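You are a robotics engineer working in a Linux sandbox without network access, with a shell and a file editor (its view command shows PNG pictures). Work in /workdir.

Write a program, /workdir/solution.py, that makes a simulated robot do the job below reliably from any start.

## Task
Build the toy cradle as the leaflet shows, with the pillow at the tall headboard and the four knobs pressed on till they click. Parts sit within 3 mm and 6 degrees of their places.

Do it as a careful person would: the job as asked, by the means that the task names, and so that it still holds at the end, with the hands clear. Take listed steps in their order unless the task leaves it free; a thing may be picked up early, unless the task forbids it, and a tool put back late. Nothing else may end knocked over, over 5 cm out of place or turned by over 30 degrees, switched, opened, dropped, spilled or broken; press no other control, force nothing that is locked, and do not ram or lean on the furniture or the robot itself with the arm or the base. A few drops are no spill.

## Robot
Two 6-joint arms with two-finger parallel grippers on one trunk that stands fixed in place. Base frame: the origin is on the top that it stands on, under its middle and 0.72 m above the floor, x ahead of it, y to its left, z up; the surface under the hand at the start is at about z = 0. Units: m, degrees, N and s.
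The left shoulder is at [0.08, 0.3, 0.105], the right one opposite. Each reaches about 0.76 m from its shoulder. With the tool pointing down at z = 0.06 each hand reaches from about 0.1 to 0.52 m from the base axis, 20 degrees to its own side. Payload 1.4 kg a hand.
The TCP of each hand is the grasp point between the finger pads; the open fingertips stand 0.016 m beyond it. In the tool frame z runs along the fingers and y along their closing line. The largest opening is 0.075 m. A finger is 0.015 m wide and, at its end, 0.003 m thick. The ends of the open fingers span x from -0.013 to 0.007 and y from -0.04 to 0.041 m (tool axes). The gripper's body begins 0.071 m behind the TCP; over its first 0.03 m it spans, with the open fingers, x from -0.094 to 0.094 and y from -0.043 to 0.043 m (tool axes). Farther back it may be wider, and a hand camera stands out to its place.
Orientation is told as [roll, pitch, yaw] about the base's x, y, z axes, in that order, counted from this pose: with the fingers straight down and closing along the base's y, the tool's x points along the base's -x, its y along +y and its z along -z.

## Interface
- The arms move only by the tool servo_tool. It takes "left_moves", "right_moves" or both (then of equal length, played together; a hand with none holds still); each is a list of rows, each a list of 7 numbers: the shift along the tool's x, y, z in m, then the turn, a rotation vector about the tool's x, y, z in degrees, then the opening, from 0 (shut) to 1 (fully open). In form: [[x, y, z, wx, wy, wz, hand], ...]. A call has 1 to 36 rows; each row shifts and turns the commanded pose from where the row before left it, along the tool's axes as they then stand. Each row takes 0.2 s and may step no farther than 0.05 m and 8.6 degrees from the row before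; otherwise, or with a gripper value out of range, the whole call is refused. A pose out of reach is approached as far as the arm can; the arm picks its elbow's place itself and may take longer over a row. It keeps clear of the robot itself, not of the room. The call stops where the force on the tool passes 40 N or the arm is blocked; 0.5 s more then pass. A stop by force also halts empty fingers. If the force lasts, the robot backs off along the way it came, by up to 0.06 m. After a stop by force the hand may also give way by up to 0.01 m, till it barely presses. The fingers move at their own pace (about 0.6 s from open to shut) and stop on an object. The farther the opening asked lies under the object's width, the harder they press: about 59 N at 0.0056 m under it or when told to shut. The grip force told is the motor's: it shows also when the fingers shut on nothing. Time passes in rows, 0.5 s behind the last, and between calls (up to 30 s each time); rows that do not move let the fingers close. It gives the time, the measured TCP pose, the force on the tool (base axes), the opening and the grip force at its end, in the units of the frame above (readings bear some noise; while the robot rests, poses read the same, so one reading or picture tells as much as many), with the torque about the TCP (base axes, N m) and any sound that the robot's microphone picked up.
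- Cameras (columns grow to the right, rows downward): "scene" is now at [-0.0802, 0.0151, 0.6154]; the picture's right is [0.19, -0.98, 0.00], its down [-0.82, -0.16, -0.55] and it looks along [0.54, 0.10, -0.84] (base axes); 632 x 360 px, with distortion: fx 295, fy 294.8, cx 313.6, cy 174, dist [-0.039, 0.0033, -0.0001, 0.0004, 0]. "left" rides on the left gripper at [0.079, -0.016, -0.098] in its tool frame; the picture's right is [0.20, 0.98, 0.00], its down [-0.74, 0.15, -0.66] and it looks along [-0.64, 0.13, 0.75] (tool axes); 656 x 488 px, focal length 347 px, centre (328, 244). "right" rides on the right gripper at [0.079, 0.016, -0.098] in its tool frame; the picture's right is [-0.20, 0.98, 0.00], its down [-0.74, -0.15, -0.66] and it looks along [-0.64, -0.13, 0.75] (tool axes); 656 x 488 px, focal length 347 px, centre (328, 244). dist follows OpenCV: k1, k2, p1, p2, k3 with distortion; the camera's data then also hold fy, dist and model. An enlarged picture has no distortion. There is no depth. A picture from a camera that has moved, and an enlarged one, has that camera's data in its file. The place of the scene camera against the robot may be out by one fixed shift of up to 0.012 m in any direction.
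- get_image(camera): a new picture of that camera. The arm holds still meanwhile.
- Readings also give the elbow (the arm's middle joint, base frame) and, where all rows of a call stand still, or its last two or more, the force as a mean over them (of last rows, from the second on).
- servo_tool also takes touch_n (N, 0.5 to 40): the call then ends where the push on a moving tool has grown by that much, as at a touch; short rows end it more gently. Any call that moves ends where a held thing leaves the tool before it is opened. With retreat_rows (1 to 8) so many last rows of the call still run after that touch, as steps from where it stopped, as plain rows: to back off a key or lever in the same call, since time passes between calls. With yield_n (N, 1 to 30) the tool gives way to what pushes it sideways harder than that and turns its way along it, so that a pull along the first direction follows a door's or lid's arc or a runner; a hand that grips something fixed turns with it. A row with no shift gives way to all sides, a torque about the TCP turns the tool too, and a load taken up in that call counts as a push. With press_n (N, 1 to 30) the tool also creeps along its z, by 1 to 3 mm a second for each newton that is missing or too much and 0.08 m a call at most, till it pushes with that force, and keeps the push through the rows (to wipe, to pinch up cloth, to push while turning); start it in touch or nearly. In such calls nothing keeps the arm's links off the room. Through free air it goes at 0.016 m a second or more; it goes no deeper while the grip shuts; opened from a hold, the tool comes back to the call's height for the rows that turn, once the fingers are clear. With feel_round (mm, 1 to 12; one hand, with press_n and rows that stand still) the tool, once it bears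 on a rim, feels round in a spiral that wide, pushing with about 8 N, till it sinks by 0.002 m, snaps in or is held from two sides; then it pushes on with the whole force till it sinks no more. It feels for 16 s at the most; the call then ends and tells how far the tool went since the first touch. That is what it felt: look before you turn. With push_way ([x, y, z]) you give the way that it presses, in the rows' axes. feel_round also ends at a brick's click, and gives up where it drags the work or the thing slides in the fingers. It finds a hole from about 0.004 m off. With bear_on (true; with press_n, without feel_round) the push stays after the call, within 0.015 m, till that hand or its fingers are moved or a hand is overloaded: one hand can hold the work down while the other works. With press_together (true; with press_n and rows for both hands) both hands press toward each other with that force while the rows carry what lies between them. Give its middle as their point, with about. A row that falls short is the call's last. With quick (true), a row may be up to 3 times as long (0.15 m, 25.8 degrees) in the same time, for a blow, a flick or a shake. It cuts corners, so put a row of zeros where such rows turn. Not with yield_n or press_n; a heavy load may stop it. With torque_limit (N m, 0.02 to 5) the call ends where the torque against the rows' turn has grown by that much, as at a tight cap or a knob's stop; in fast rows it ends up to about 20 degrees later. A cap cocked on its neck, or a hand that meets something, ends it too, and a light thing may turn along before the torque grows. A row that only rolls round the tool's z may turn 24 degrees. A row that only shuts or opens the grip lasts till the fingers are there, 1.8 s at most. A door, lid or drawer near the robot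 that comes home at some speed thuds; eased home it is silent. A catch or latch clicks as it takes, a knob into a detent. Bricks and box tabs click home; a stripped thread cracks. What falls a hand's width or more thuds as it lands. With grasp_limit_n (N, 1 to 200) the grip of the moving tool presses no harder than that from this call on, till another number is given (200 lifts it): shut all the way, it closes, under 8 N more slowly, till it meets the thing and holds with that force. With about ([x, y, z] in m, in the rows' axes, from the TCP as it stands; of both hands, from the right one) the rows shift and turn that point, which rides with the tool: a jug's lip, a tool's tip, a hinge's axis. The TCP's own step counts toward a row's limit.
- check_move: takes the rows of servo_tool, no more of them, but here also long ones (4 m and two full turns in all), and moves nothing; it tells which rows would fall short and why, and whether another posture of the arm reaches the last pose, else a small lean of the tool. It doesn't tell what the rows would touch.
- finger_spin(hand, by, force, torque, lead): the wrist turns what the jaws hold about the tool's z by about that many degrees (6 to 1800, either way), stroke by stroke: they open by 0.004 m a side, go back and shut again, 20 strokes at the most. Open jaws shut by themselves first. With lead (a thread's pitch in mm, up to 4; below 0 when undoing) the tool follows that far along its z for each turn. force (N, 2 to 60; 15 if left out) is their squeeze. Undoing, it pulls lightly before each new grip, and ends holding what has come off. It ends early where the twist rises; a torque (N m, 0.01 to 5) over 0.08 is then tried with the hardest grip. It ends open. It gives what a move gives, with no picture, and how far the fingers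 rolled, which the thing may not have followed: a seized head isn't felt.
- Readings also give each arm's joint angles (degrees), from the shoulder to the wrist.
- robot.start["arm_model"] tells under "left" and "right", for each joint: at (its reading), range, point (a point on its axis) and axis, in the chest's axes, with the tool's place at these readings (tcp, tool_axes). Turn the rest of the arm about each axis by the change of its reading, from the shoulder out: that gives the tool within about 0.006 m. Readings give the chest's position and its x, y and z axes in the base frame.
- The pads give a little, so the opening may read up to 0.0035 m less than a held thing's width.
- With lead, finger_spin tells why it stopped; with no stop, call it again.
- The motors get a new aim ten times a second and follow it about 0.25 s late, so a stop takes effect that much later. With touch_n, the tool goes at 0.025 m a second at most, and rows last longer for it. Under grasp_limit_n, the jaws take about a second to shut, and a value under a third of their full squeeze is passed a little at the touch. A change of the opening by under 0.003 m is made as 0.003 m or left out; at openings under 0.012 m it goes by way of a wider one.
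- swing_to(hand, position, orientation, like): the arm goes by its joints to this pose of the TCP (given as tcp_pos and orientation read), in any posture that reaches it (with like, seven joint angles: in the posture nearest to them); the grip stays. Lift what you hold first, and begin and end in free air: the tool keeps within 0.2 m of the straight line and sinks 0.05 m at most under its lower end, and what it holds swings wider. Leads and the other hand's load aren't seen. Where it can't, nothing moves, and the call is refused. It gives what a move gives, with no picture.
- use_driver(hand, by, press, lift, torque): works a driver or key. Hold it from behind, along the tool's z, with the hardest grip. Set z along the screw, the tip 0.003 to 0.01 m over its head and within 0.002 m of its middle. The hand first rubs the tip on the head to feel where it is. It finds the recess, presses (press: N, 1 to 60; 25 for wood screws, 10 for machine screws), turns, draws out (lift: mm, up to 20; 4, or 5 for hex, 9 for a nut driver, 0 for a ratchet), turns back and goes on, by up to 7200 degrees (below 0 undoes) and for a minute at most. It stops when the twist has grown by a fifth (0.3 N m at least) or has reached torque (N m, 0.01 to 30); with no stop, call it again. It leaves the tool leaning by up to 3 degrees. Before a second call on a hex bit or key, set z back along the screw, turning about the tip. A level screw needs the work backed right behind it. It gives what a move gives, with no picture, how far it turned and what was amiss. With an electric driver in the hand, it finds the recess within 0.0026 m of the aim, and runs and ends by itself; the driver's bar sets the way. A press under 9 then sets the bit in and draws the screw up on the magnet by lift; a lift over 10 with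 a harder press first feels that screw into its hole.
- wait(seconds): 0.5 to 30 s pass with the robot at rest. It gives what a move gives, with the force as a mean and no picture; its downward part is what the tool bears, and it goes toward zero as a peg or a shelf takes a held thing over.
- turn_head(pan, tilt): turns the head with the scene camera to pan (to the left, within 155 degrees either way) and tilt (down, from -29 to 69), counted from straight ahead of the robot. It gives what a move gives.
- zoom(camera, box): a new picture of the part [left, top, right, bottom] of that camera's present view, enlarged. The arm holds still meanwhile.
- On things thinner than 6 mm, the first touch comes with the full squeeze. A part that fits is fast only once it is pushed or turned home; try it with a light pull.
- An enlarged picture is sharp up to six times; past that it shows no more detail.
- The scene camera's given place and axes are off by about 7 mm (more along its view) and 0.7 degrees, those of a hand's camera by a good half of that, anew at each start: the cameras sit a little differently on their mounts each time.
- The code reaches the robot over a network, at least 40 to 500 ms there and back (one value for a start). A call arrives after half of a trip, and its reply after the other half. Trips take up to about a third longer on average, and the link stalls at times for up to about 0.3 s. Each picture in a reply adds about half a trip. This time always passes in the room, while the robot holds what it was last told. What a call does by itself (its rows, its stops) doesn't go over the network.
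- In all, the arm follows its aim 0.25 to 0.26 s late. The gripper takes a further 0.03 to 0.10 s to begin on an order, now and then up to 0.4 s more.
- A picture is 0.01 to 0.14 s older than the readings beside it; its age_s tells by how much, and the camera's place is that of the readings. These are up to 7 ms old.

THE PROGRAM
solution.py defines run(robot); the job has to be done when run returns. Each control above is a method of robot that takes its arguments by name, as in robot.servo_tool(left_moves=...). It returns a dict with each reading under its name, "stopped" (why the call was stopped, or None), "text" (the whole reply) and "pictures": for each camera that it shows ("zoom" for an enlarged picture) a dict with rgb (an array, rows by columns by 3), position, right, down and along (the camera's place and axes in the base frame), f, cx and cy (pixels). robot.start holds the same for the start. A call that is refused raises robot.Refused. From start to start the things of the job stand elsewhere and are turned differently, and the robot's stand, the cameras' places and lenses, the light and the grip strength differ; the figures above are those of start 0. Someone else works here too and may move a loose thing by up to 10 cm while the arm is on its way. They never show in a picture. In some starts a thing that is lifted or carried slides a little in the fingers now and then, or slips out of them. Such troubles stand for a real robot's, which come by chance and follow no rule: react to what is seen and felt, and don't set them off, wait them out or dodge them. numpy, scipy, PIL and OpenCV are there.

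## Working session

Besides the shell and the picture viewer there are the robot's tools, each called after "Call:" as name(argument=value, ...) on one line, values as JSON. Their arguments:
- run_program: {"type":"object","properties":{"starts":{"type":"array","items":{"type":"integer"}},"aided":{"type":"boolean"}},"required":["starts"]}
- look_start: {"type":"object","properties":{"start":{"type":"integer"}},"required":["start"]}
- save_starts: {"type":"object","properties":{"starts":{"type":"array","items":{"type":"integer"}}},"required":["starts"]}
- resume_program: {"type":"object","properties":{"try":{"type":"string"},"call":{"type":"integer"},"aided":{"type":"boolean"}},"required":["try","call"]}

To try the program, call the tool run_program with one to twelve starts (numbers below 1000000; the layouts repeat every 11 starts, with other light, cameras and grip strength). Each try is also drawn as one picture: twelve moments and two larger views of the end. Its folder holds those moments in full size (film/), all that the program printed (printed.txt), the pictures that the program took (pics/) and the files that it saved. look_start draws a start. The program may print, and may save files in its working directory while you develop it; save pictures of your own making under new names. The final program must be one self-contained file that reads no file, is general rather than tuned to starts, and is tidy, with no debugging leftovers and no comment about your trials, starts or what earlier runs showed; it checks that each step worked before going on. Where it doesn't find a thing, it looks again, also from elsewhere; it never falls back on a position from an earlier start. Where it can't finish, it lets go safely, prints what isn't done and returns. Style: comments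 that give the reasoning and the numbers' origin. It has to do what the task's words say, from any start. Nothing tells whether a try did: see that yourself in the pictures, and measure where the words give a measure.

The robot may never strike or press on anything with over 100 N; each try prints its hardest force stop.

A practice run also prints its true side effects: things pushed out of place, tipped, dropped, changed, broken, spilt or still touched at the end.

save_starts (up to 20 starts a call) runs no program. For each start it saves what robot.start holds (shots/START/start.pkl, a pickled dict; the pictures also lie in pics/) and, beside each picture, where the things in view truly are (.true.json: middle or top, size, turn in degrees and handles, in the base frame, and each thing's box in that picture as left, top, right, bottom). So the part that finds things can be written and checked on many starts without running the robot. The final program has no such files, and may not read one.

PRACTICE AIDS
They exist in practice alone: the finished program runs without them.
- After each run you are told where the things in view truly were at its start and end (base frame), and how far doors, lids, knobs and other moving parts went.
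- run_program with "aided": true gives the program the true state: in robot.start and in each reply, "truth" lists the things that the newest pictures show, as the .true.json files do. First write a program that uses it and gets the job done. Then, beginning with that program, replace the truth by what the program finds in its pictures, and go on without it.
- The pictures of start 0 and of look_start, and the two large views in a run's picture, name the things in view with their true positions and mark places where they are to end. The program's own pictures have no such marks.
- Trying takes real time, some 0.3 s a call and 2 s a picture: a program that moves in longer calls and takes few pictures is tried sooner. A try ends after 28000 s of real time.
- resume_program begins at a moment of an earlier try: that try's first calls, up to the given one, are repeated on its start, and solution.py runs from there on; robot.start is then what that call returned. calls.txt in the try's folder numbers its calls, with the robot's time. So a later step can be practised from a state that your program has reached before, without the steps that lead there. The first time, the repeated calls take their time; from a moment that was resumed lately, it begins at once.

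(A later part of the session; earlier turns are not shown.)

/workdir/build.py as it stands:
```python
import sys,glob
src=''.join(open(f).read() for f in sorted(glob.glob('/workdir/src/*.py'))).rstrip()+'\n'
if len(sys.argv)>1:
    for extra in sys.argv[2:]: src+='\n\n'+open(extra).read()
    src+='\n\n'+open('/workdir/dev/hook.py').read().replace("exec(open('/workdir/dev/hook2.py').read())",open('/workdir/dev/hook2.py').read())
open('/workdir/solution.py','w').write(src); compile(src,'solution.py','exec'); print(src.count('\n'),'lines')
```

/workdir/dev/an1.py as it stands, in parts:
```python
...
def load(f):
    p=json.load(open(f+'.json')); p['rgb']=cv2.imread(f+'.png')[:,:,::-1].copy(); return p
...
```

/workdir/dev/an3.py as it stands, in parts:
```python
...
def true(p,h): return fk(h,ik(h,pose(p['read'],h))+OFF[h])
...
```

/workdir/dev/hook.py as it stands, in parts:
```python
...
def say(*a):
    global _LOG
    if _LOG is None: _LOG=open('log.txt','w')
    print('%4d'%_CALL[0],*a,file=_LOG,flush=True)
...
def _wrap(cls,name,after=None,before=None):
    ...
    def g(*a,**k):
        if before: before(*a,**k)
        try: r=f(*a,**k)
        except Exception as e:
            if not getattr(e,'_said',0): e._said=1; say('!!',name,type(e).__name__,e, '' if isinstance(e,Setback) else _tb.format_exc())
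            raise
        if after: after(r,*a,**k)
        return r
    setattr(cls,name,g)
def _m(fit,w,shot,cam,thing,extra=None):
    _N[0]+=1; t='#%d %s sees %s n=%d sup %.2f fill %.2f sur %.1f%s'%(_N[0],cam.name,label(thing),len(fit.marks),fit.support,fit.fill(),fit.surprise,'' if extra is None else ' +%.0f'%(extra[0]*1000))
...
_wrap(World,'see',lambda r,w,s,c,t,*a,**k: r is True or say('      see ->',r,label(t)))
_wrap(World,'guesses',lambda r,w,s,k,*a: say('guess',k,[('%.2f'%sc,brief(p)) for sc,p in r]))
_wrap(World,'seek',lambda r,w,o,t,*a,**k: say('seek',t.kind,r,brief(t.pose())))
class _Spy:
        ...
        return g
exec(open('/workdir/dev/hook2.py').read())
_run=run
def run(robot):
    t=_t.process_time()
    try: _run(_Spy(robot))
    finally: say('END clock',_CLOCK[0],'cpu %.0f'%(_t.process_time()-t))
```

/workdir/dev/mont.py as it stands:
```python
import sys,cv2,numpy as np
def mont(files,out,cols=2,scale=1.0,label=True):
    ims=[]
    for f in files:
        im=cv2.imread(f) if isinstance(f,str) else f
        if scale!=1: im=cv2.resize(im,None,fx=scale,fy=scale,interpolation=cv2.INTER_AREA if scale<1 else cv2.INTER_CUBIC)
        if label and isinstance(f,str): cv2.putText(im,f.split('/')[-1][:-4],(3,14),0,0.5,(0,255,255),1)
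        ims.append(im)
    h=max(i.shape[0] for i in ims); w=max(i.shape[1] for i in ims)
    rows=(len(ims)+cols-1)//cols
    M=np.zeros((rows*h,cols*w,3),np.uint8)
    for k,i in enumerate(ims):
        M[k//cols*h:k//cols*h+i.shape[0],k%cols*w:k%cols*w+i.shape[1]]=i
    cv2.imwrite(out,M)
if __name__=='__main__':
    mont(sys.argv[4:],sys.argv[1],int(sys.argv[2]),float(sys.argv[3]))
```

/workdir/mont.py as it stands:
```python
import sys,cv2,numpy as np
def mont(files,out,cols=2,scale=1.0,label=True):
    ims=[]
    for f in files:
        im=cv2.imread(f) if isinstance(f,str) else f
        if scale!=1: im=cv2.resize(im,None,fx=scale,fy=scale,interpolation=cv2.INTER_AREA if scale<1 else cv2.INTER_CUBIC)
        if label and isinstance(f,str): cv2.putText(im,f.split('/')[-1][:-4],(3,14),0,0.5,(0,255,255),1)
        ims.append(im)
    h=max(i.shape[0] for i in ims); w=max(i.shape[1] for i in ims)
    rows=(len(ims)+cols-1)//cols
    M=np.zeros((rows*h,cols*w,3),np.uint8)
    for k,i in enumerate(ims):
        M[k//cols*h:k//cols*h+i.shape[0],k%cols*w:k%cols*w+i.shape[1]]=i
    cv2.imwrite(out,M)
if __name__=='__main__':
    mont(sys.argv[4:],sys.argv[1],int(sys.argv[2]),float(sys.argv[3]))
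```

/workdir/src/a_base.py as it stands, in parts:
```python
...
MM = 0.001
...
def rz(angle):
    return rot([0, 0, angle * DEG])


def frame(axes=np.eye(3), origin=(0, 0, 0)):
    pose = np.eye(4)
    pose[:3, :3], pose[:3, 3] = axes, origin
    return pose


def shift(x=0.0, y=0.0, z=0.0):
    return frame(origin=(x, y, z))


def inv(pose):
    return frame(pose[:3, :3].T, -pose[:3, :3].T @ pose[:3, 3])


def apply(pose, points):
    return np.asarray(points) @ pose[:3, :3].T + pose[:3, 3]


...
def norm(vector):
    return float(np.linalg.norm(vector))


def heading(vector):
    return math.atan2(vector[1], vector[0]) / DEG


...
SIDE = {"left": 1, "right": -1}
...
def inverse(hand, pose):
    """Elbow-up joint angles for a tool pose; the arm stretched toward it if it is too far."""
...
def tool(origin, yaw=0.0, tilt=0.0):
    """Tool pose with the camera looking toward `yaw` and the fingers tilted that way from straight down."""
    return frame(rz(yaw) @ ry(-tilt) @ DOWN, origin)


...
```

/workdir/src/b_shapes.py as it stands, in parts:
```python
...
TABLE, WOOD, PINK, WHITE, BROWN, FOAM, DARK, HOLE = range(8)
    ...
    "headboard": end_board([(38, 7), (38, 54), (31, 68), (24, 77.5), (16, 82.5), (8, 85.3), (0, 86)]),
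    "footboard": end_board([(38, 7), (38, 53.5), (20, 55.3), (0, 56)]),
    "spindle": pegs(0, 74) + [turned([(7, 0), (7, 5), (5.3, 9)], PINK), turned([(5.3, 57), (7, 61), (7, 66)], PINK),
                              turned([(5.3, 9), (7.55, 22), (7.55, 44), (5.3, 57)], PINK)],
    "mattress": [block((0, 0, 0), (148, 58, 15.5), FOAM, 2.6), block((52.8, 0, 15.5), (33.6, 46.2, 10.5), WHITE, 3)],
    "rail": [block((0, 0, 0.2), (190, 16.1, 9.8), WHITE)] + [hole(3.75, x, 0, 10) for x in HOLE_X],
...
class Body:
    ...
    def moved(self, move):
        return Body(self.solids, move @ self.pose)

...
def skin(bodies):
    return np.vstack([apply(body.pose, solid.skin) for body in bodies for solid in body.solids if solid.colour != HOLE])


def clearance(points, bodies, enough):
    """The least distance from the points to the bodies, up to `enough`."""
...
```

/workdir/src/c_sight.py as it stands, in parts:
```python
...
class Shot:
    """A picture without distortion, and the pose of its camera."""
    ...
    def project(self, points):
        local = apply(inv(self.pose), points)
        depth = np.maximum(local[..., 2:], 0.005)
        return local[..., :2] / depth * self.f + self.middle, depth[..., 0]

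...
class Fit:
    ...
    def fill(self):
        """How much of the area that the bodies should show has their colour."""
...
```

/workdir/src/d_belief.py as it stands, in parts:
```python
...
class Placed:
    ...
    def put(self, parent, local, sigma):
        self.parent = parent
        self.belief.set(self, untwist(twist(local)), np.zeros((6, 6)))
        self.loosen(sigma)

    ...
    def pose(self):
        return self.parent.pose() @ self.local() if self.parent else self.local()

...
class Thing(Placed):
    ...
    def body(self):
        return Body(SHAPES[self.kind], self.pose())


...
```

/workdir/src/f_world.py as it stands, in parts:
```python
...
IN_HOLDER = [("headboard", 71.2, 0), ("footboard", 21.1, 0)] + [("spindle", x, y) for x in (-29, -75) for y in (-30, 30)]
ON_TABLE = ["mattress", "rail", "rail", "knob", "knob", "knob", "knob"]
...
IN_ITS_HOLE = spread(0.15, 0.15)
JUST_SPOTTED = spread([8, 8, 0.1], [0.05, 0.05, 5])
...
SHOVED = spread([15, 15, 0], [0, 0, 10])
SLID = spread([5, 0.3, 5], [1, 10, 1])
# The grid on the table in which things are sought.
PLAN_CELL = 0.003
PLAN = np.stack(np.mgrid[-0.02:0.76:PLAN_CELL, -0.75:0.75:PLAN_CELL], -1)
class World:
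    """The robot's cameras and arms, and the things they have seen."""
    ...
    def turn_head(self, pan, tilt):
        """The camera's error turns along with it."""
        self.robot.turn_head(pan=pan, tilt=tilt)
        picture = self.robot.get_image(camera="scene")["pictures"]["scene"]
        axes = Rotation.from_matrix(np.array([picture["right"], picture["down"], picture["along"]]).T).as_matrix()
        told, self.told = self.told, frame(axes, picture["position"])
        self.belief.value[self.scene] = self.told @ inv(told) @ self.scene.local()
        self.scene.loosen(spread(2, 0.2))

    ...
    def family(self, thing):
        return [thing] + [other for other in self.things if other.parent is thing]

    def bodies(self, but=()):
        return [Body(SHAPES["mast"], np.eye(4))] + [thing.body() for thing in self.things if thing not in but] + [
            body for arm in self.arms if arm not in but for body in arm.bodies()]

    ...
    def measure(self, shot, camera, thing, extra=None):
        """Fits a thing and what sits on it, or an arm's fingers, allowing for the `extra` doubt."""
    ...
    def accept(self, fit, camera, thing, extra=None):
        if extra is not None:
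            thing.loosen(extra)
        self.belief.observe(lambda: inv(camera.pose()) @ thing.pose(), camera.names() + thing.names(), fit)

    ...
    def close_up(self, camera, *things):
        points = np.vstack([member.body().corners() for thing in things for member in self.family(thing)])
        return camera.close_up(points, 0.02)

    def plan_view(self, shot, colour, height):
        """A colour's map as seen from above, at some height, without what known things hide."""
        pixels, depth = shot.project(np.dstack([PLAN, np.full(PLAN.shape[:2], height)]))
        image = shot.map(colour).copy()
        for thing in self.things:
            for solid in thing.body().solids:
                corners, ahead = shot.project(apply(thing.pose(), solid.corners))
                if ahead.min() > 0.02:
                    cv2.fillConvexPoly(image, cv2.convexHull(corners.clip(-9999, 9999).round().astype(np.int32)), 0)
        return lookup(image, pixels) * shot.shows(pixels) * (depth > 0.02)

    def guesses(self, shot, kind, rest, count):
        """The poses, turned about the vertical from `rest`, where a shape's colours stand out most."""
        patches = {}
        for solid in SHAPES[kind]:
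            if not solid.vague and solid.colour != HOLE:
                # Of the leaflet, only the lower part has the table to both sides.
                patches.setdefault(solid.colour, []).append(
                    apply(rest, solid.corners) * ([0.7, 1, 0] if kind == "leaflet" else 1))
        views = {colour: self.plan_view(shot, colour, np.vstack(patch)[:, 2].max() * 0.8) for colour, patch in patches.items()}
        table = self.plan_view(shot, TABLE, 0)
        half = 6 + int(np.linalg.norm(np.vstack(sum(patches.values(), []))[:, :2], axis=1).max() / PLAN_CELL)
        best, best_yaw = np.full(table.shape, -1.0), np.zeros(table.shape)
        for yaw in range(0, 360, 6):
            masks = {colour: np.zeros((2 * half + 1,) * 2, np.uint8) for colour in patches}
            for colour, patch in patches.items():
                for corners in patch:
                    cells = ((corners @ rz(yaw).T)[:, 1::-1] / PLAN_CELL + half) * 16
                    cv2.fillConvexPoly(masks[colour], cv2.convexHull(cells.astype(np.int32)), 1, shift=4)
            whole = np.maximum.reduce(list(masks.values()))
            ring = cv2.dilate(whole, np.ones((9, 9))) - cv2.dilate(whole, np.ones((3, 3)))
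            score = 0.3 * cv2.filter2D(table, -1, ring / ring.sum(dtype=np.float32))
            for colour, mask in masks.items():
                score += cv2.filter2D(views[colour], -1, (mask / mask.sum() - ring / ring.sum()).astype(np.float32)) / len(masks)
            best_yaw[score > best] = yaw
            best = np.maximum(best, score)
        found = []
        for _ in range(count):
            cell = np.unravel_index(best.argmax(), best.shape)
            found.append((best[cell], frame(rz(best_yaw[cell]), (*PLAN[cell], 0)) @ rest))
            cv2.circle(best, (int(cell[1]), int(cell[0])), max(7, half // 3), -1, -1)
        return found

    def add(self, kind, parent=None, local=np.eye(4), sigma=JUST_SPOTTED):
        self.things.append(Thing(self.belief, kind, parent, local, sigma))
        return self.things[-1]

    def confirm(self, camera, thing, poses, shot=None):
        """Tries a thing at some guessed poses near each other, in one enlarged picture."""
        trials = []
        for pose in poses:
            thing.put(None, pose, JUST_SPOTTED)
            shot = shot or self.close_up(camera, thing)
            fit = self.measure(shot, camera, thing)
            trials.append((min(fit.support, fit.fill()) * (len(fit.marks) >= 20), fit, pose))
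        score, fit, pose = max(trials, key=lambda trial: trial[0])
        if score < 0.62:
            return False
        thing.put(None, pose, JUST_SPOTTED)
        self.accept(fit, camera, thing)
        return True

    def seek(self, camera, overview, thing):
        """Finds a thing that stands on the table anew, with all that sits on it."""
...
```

```bash
cd /workdir; python3 - <<'E'
def sub(f,a,b):
    s=open(f).read(); assert s.count(a)==1,(f,a,s.count(a)); open(f,'w').write(s.replace(a,b))
sub('dev/hook.py',"lambda r,w,o,t,*a,**k: say('seek'","lambda r,w,c,o,t,*a,**k: say('seek'")
sub('dev/hook.py',"        if before: before(*a,**k)\n","""        try:
            if before: before(*a,**k)
        except Exception: say('HOOKERR',_tb.format_exc())
""")
sub('dev/hook.py',"        if after: after(r,*a,**k)\n","""        try:
            if after: after(r,*a,**k)
        except Exception: say('HOOKERR',_tb.format_exc())
""")
sub('dev/hook.py',"    finally: say('END","    except Exception as e: say('CRASH',_tb.format_exc()); print('CRASH',repr(e)[:80])\n    finally: say('END")
E
cat > dev/off.py <<'E'
import sys,glob,json,pickle,time
sys.path.insert(0,'/workdir/dev')
for f in sorted(glob.glob('/workdir/src/*.py')): exec(compile(open(f).read(),f,'exec'))
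from mont import mont
np.set_printoptions(precision=2,suppress=True,linewidth=170)
def campose(p): return frame(Rotation.from_matrix(np.array([p['right'],p['down'],p['along']]).T).as_matrix(),p['position'])
def brief(P): return '(%.0f %.0f %.0f y%.0f)'%(*(P[:3,3]*1000),heading(P[:3,0]))
def loadpic(f):
    p=json.load(open(f+'.json')); p['rgb']=cv2.imread(f+'.png')[:,:,::-1].copy(); return p
class Fake:
    class Refused(Exception): pass
    def __init__(s,k): s.start=pickle.load(open('/workdir/shots/%d/start.pkl'%k,'rb'))
def world(k,cls=None):
    w=(cls or World)(Fake(k)); p=loadpic(glob.glob('/workdir/runs/013_start%d/pics/00[78]_zoom.png'%k)[0][:-4])
    w.belief.value[w.scene]=campose(p)
    for arm in w.arms:
        s=SIDE[arm.hand]; arm.joints=arm.command=inverse(arm.hand,tool((0.06,s*0.56,0.2),s*90,20))
    return w,Shot(p,campose(p))
def truth(k):
    seen=[]
    for x in glob.glob(f'/workdir/shots/{k}/pics/*.true.json'):
        for t in json.load(open(x))['things']:
            e=(t['name'].replace('cradle ',''),*t['centre'][:2],t['yaw'])
            if e not in seen: seen.append(e)
    if k==1: seen.append(('knob',.262,-.483,0))
    if k==5: seen.append(('knob',.16,-.5,0))
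    fb=[e for e in seen if e[0]=='footboard'][0]; H=frame(rz(fb[3]+180),(fb[1],fb[2],0))@shift(-.0211)
    out=[(e[0],frame(rz(e[3]+(180 if e[0]=='mattress' else 0)),(e[1],e[2],0))) for e in seen if e[0] in('floor','mattress','rail','knob')]
    return out+[('holder',H)]
E
cat > dev/t_seek.py <<'E'
exec(open('/workdir/dev/off.py').read())
for k in range(11):
    w,o=world(k); T=truth(k); w.close_up=lambda *a:o; line=[]
    for kind in ['floor','leaflet','leaflet','holder']+ON_TABLE:
        g=w.guesses(o,kind,np.eye(4),4)
        tr=[p for n,p in T if n==kind]
        ok=[any(norm(p[:2,3]-q[:2,3])<.025 and (kind not in('mattress',) or (p[:3,0]@q[:3,0])>.9) for q in tr) for s,p in g]
        t=w.add(kind)
        if kind=='holder':
            for n,x,y in IN_HOLDER: w.add(n,t,shift(x*MM,y*MM,0.016),IN_ITS_HOLE)
        if kind=='leaflet':
            r=w.seek(w.scene,o,t); line.append('L %s %s %s'%(' '.join('%.2f'%s for s,p in g),r,brief(t.pose())))
        else:
            line.append(kind[0]+' '+' '.join('%.2f%s'%(s,'*' if c else '') for (s,p),c in list(zip(g,ok))[:3]))
            if any(ok):
                p=g[ok.index(True)][1]
                if kind=='holder': p=tr[0]@shift()*1; p[:3,3]=g[ok.index(True)][1][:3,3]
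                t.put(None,p,JUST_SPOTTED)
                if kind=='floor': w.confirm(w.scene,t,[p])
            else: w.things.remove(t)
    print(k,' | '.join(line))
E
time python3 dev/t_seek.py
```

```text
0 f 0.78* 0.67 0.65 | L 0.61 0.61 0.59 0.59 False (52 441 0 y-30) | L 0.60 0.60 0.59 0.59 False (52 441 0 y-30) | h 0.62* 0.58 0.54 | m 0.78* 0.70 0.68 | r 1.16* 1.14* 0.96 | r 1.14* 0.95 0.92 | k 1.02* 1.02* 1.02* | k 1.02* 1.02* 0.98* | k 1.02* 0.98* 0.66 | k 0.98* 0.66 0.63
1 f 0.90* 0.64 0.60 | L 0.62 0.62 0.58 0.58 True (482 -132 0 y2) | L 0.58 0.58 0.56 0.55 False (154 375 0 y156) | h 0.64* 0.53 0.53 | m 0.76* 0.68 0.67 | r 1.05* 1.01* 0.87 | r 1.01* 0.87 0.79 | k 0.96* 0.94* 0.93* | k 0.94* 0.93* 0.92* | k 0.93* 0.92* 0.69 | k 0.92* 0.69 0.47Traceback (most recent call last):
  File "/workdir/dev/t_seek.py", line 3, in <module>
    w,o=world(k); T=truth(k); w.close_up=lambda *a:o; line=[]
        ~~~~~^^^
  File "<string>", line 14, in world
IndexError: list index out of range

real	0m23.475s
user	0m22.681s
sys	0m0.222s
```

```bash
cd /workdir; for k in 2 4 8; do ls runs/013_start$k/pics | grep png | tr '\n' ' '; echo; done
sed -i "s#glob.glob('/workdir/runs/013_start%d/pics/00\[78\]_zoom.png'%k)\[0\]#sorted(glob.glob('/workdir/runs/013_start%d/pics/*_zoom.png'%k))[0]#" dev/off.py
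python3 mont.py tmp/all.png 3 0.9 $(for k in 0 1 2 3 4 5 6 7 8 9 10; do ls runs/013_start$k/pics/*_zoom.png | head -1; done); cat runs/013_start2/calls.txt | cut -c1-200
```

```text
000_left.png 000_right.png 000_scene.png 002_scene.png 003_left.png 006_right.png 009_zoom.png 010_zoom.png 
000_left.png 000_right.png 000_scene.png 002_scene.png 003_left.png 006_right.png 009_zoom.png 010_zoom.png 
000_left.png 000_right.png 000_scene.png 002_scene.png 003_left.png 006_right.png 009_zoom.png 010_zoom.png 
1 1.3 s turn_head
2 1.5 s get_image
3 1.9 s get_image
4 7.2 s servo_tool
5 7.4 s get_image
6 12.4 s servo_tool
7 12.7 s zoom
8 14.0 s zoom
```

View /workdir/tmp/all.png

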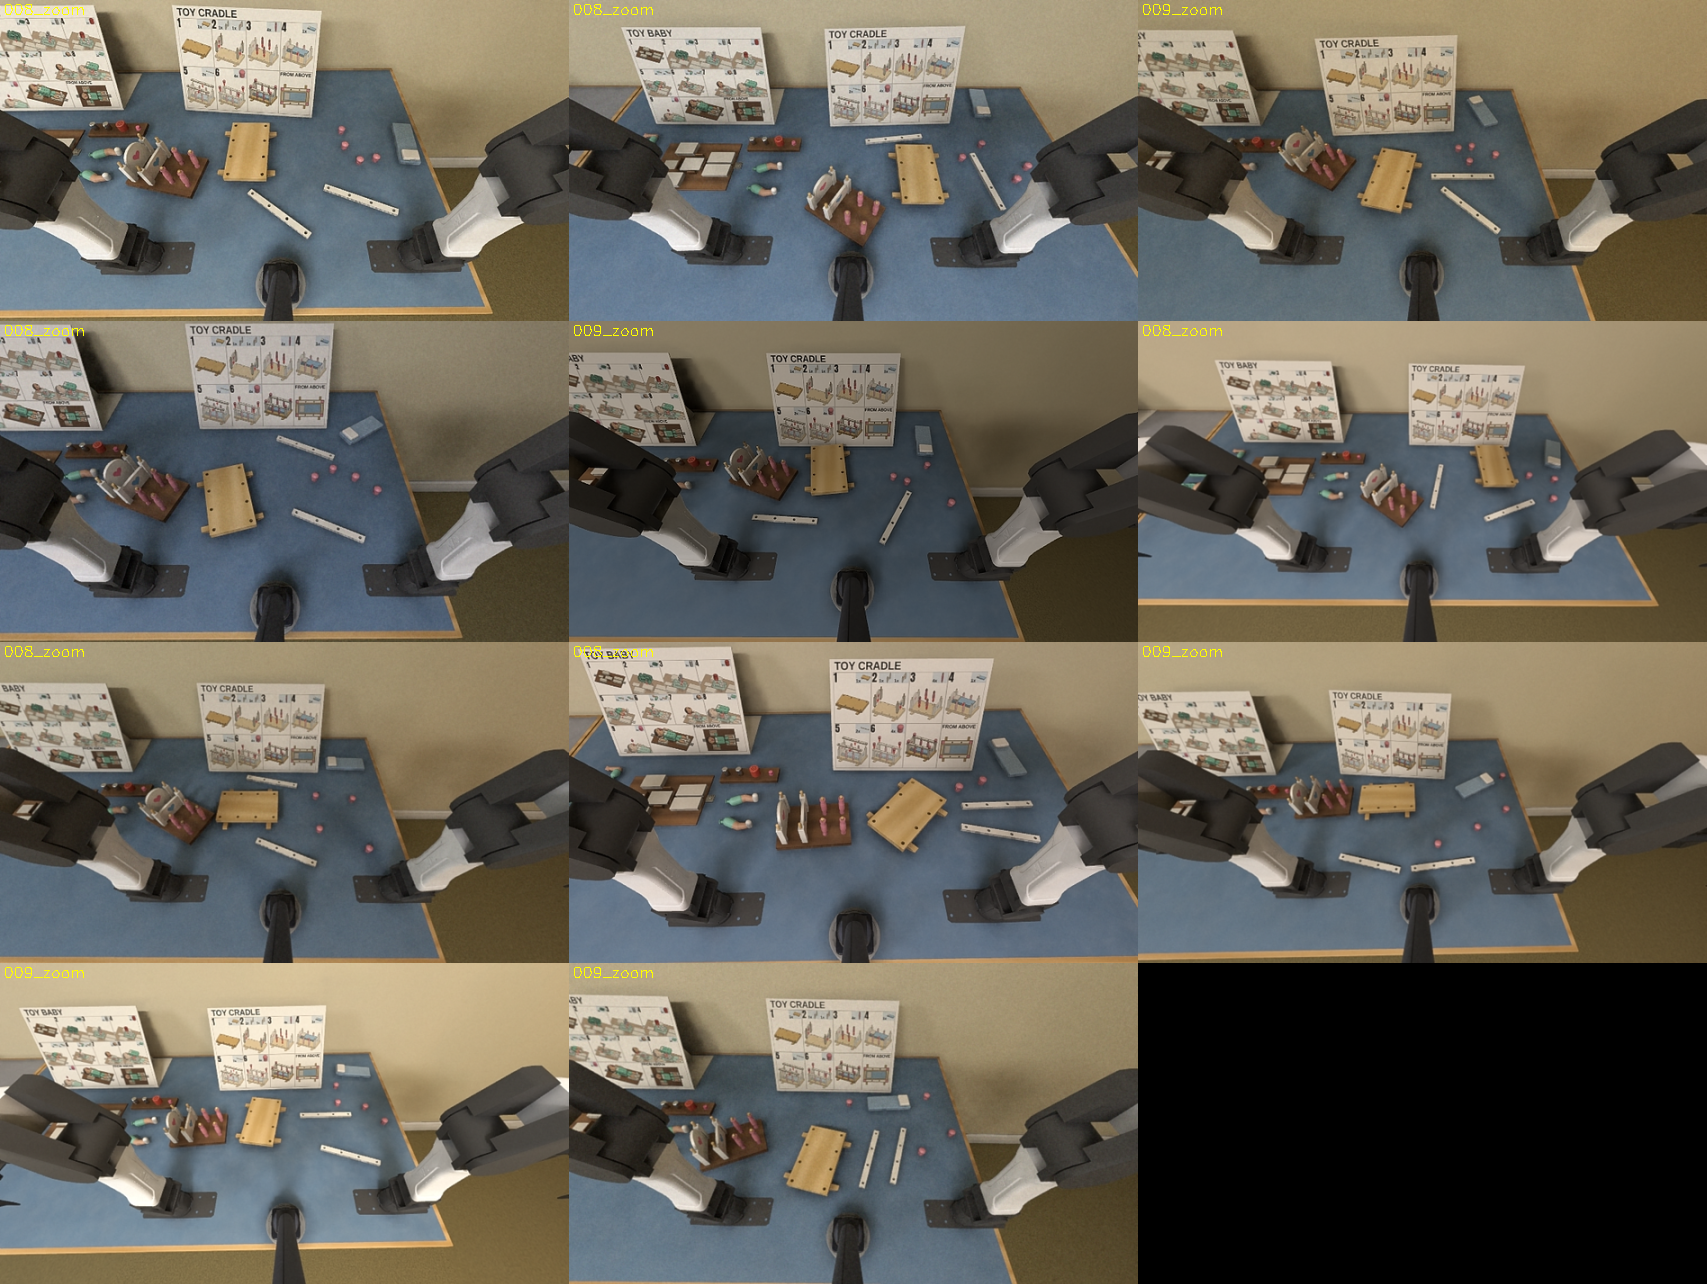

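```bash
cd /workdir; python3 - <<'E'
def sub(f,a,b):
    s=open(f).read(); assert s.count(a)==1,(f,a,s.count(a)); open(f,'w').write(s.replace(a,b))
sub('src/f_world.py','''        for thing in self.things:
            for solid in thing.body().solids:
                corners, ahead = shot.project(apply(thing.pose(), solid.corners))
                if ahead.min() > 0.02:''','''        for body in self.bodies():
            for solid in body.solids:
                corners, ahead = shot.project(apply(body.pose, solid.corners))
                if ahead.min() > 0.05:''')
sub('src/f_world.py',"for yaw in range(0, 360, 6):","for yaw in range(-42, 43, 6) if kind == \"leaflet\" else range(0, 360, 6):")
sub('src/f_world.py',"""            thing.put(None, pose, JUST_SPOTTED)
            shot = shot or""","""            thing.put(None, pose, doubt)
            shot = shot or""")
sub('src/f_world.py',"""        thing.put(None, pose, JUST_SPOTTED)
        self.accept""","""        thing.put(None, pose, doubt)
        self.accept""")
sub('src/f_world.py',"        trials = []\n","        trials, doubt = [], JUST_SPOTTED + SHOVED * (thing.kind == \"leaflet\")\n")
E
cat > dev/t_seek.py <<'E'
exec(open('/workdir/dev/off.py').read())
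_m=World.measure
def m(w,*a):
    f=_m(w,*a); L.append('%.2f/%.2f'%(f.support,f.fill())); return f
World.measure=m
for k in range(11):
    w,o=world(k); T=truth(k); w.close_up=lambda *a:o; line=[]; L=[]
    for kind in ['floor','leaflet','leaflet','holder']+ON_TABLE:
        g=w.guesses(o,kind,np.eye(4),4)
        tr=[p for n,p in T if n==kind]
        ok=[any(norm(p[:2,3]-q[:2,3])<.025 and (kind not in('mattress',) or (p[:3,0]@q[:3,0])>.9) for q in tr) for s,p in g]
        t=w.add(kind)
        if kind=='holder':
            for n,x,y in IN_HOLDER: w.add(n,t,shift(x*MM,y*MM,0.016),IN_ITS_HOLE)
        if kind=='leaflet':
            L=[]; r=w.seek(w.scene,o,t); line.append('L %s %s %s %s'%(' '.join('%.2f'%s for s,p in g[:2]),' '.join(L),r,brief(t.pose())))
        else:
            if kind in('holder','mattress') or not ok[0]: line.append(kind[0]+' '+' '.join('%.2f%s'%(s,'*' if c else '') for (s,p),c in list(zip(g,ok))[:2]))
            if any(ok):
                p=g[ok.index(True)][1]
                if kind=='holder': p=tr[0].copy(); p[:3,3]=g[ok.index(True)][1][:3,3]
                t.put(None,p,JUST_SPOTTED)
                if kind=='floor': w.confirm(w.scene,t,[p])
            else: w.things.remove(t)
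    print(k,' | '.join(line))
E
time python3 dev/t_seek.py
```

```text
0 L 0.61 0.54 1.00/0.95 True (514 119 0 y-5) | L 0.58 0.46 1.00/0.84 True (529 747 0 y1) | h 0.62* 0.57 | m 0.78* 0.69
1 L 0.62 0.51 1.00/0.95 True (482 -135 0 y2) | L 0.46 0.43 0.27/0.48 0.22/0.52 0.14/0.29 0.99/0.90 True (484 476 0 y-0) | h 0.60* 0.52 | m 0.76* 0.68
2 L 0.47 0.40 1.00/0.94 True (448 89 0 y3) | L 0.37 0.35 0.75/0.71 True (481 775 0 y-0) | h 0.58* 0.53 | m 0.70* 0.58
3 L 0.60 0.53 1.00/0.95 True (546 68 0 y0) | L 0.45 0.35 0.68/0.75 True (535 707 0 y0) | h 0.44 0.43* | m 0.88 0.65 | r 1.05 0.86*
4 L 0.51 0.48 1.00/0.95 True (488 60 0 y0) | L 0.44 0.37 0.56/0.73 0.14/0.11 0.27/0.98 0.12/0.35 False (163 15 0 y6) | h 0.59* 0.54 | m 0.90* 0.70
5 L 0.51 0.48 1.00/0.96 True (512 -160 0 y-1) | L 0.45 0.42 1.00/0.90 True (518 548 0 y0) | h 0.54* 0.51 | m 0.69* 0.65 | k 0.59 0.46
6 L 0.53 0.51 1.00/0.96 True (472 74 0 y-1) | L 0.46 0.38 0.62/0.76 0.15/0.18 0.19/0.18 0.19/0.79 False (328 -63 0 y-6) | h 0.55 0.50 | m 0.82* 0.68
7 L 0.58 0.49 1.00/0.95 True (454 -153 0 y-1) | L 0.46 0.43 0.69/0.86 True (521 624 -0 y1) | h 0.70* 0.55 | m 0.71* 0.66 | k 0.60 0.42* | k 0.60 0.37
8 L 0.54 0.53 1.00/0.95 True (456 115 0 y-4) | L 0.42 0.42 0.55/0.77 0.16/0.14 0.12/0.31 0.13/0.13 False (82 -36 0 y12) | h 0.59* 0.52 | m 0.87* 0.67
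9 L 0.58 0.50 1.00/0.97 True (503 53 0 y2) | L 0.48 0.48 0.96/0.87 True (513 736 -0 y1) | h 0.62* 0.54 | m 0.82* 0.65
10 L 0.56 0.51 1.00/0.96 True (478 66 0 y-1) | L 0.43 0.36 0.58/0.77 0.14/0.75 1.00/0.95 True (467 61 0 y-1) | h 0.62* 0.54 | m 0.90* 0.70
real	1m40.502s
user	1m37.730s
sys	0m0.460s
```

```bash
cd /workdir; python3 - <<'E'
s=open('src/f_world.py').read()
a=s.index('    def guesses('); b=s.index('        table = self.plan_view')
s=s[:a]+'''    def guesses(self, shot, bodies, flatten, yaws):
        """The poses on the table where the colours of these bodies stand out most, best first."""
        patches = {}
        for body in bodies:
            for solid in body.solids:
                if not solid.vague and solid.colour != HOLE and (solid.colour != WOOD or solid.radius > 0.05):
                    patches.setdefault(solid.colour, []).append(apply(body.pose, solid.corners) * flatten)
        views = {colour: self.plan_view(shot, colour, np.mean([np.ptp(c[:, 2]) * 0.7 + c[:, 2].min() for c in patch]))
                 for colour, patch in patches.items()}
'''+s[b:]
s=s.replace('for yaw in range(-42, 43, 6) if kind == "leaflet" else range(0, 360, 6):','for yaw in yaws:')
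s=s.replace("for _ in range(count):\n            cell","for _ in range(6):\n            cell").replace("(*PLAN[cell], 0)) @ rest))","(*PLAN[cell], 0))))")
a=s.index('    def confirm(')
s=s[:a]+'''    def confirm(self, camera, thing, poses, doubt, shot=None):
        """Tries a thing at some guessed poses near each other, in one enlarged picture."""
        trials, known = [], [other.body() for other in self.things if other not in self.family(thing)]
        for pose in poses:
            thing.put(None, pose, doubt)
            shot = shot or self.close_up(camera, thing)
            fit = self.measure(shot, camera, thing)
            trials.append((min(fit.support, fit.fill()) * (len(fit.marks) >= 20), fit, pose))
        score, fit, pose = max(trials, key=lambda trial: trial[0])
        if score < PROOF.get(thing.kind, 0.65) or clearance(skin(fit.moved()), known, 0) < -8 * MM:
            return False
        thing.put(None, pose, doubt)
        self.accept(fit, camera, thing)
        return True

    def seek(self, camera, overview, thing):
        """Finds a thing that stands on the table anew, with all that sits on it."""
        group, leaflet = self.family(thing), thing.kind == "leaflet"
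        bodies = [member.body().moved(inv(thing.pose())) for member in group]
        self.things = [other for other in self.things if other not in group]
        overview.pose = camera.pose()
        # A leaflet faces the robot, and only its lower part has the table to both sides.
        guesses = self.guesses(overview, bodies, *(([0.7, 1, 0], range(-42, 43, 6)) if leaflet else (1, range(0, 360, 6))))
        self.things += group
        for score, pose in guesses:
            poses = [pose, pose @ frame(rz(180))] if len(group) > 1 else [pose]
            if score > 0.25 and self.confirm(camera, thing, poses, JUST_SPOTTED + SHOVED * leaflet, overview if leaflet else None):
                return True
        self.things = [other for other in self.things if other not in group]
        return False


'''
s=s.replace("# The grid on the table","""# How much of its outline and area must match before a thing counts as found. Many small pink things
# pass for a knob in part, and a leaflet is white against a pale wall.
PROOF = {"knob": 0.85, "leaflet": 0.5}
# The grid on the table""")
open('src/f_world.py','w').write(s)
E
sed -i "s/lambda r,w,s,k,\*a: say('guess',k,/lambda r,w,s,k,*a: say('guess',/" dev/hook.py
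cat > dev/t_seek.py <<'E'
exec(open('/workdir/dev/off.py').read())
_g=World.guesses
def gg(w,*a):
    G[:]=_g(w,*a); return G
G=[]; World.guesses=gg
for k in range(11):
    w,o=world(k); T=truth(k); w.close_up=lambda *a:o; line=[]; L=[]
    for kind in ['floor','leaflet','leaflet','holder','mattress','rail']:
        t=w.add(kind)
        if kind=='holder':
            for n,x,y in IN_HOLDER: w.add(n,t,shift(x*MM,y*MM,0.016),IN_ITS_HOLE)
        r=w.seek(w.scene,o,t)
        tr=[p for n,p in T if n==kind]
        if kind=='leaflet': line.append(str(r)); continue
        q=min(tr,key=lambda q:norm(G[0][1][:2,3]-q[:2,3]))
        line.append('%s %.2f %.2f d%.0f a%.0f %s e%.0f'%(kind[0],G[0][0],G[1][0],1000*norm(G[0][1][:2,3]-q[:2,3]),heading((inv(q)@G[0][1])[:3,0]),r,1000*norm(t.pose()[:2,3]-q[:2,3])))
    print(k,' | '.join(line))
E
time python3 dev/t_seek.py
```

```text
0 f 0.79 0.67 d13 a1 True e10 | True | True | h 0.78 0.51 d10 a1 True e8 | m 0.77 0.69 d16 a5 True e12 | r 1.17 1.16 d10 a2 True e11
1 f 0.91 0.63 d4 a0 True e4 | True | True | h 0.84 0.53 d6 a2 True e6 | m 0.76 0.68 d14 a1 False e99 | r 1.07 0.91 d11 a-1 True e9
2 f 0.94 0.65 d4 a0 True e4 | True | True | h 0.68 0.50 d6 a3 True e8 | m 0.70 0.58 d13 a-1 False e423 | r 1.08 1.03 d6 a180 True e7
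3 f 0.87 0.63 d20 a-177 True e18 | True | True | h 0.72 0.49 d22 a3 True e19 | m 0.88 0.66 d21 a3 True e22 | r 1.12 1.07 d20 a-180 True e19
4 f 0.84 0.65 d9 a0 True e8 | True | True | h 0.73 0.50 d6 a3 True e5 | m 0.89 0.71 d7 a-0 True e7 | r 1.14 1.10 d8 a-179 True e8
5 f 0.84 0.62 d11 a0 True e8 | True | True | h 0.82 0.50 d14 a-0 True e14 | m 0.69 0.65 d16 a-3 False e108 | r 1.16 1.08 d14 a0 True e14
6 f 0.81 0.60 d9 a180 True e10 | True | True | h 0.72 0.52 d8 a-2 True e9 | m 0.82 0.68 d15 a2 True e14 | r 1.15 1.05 d11 a179 True e10
7 f 0.92 0.64 d4 a1 True e4 | True | True | h 0.85 0.50 d3 a3 True e3 | m 0.71 0.66 d5 a4 False e41 | r 1.05 0.99 d4 a179 True e4
8 f 0.86 0.61 d11 a-2 True e11 | True | True | h 0.73 0.45 d18 a2 True e17 | m 0.87 0.67 d16 a2 True e13 | r 1.12 0.95 d13 a2 True e13
9 f 0.91 0.64 d8 a3 True e6 | True | True | h 0.75 0.50 d10 a2 True e12 | m 0.81 0.65 d10 a2 False e211 | r 1.14 1.02 d12 a0 True e11
10 f 0.93 0.65 d5 a176 True e6 | True | True | h 0.73 0.52 d7 a-4 True e5 | m 0.90 0.70 d11 a-4 True e8 | r 1.17 1.14 d9 a178 True e7
real	0m57.777s
user	0m55.520s
sys	0m0.318s
```

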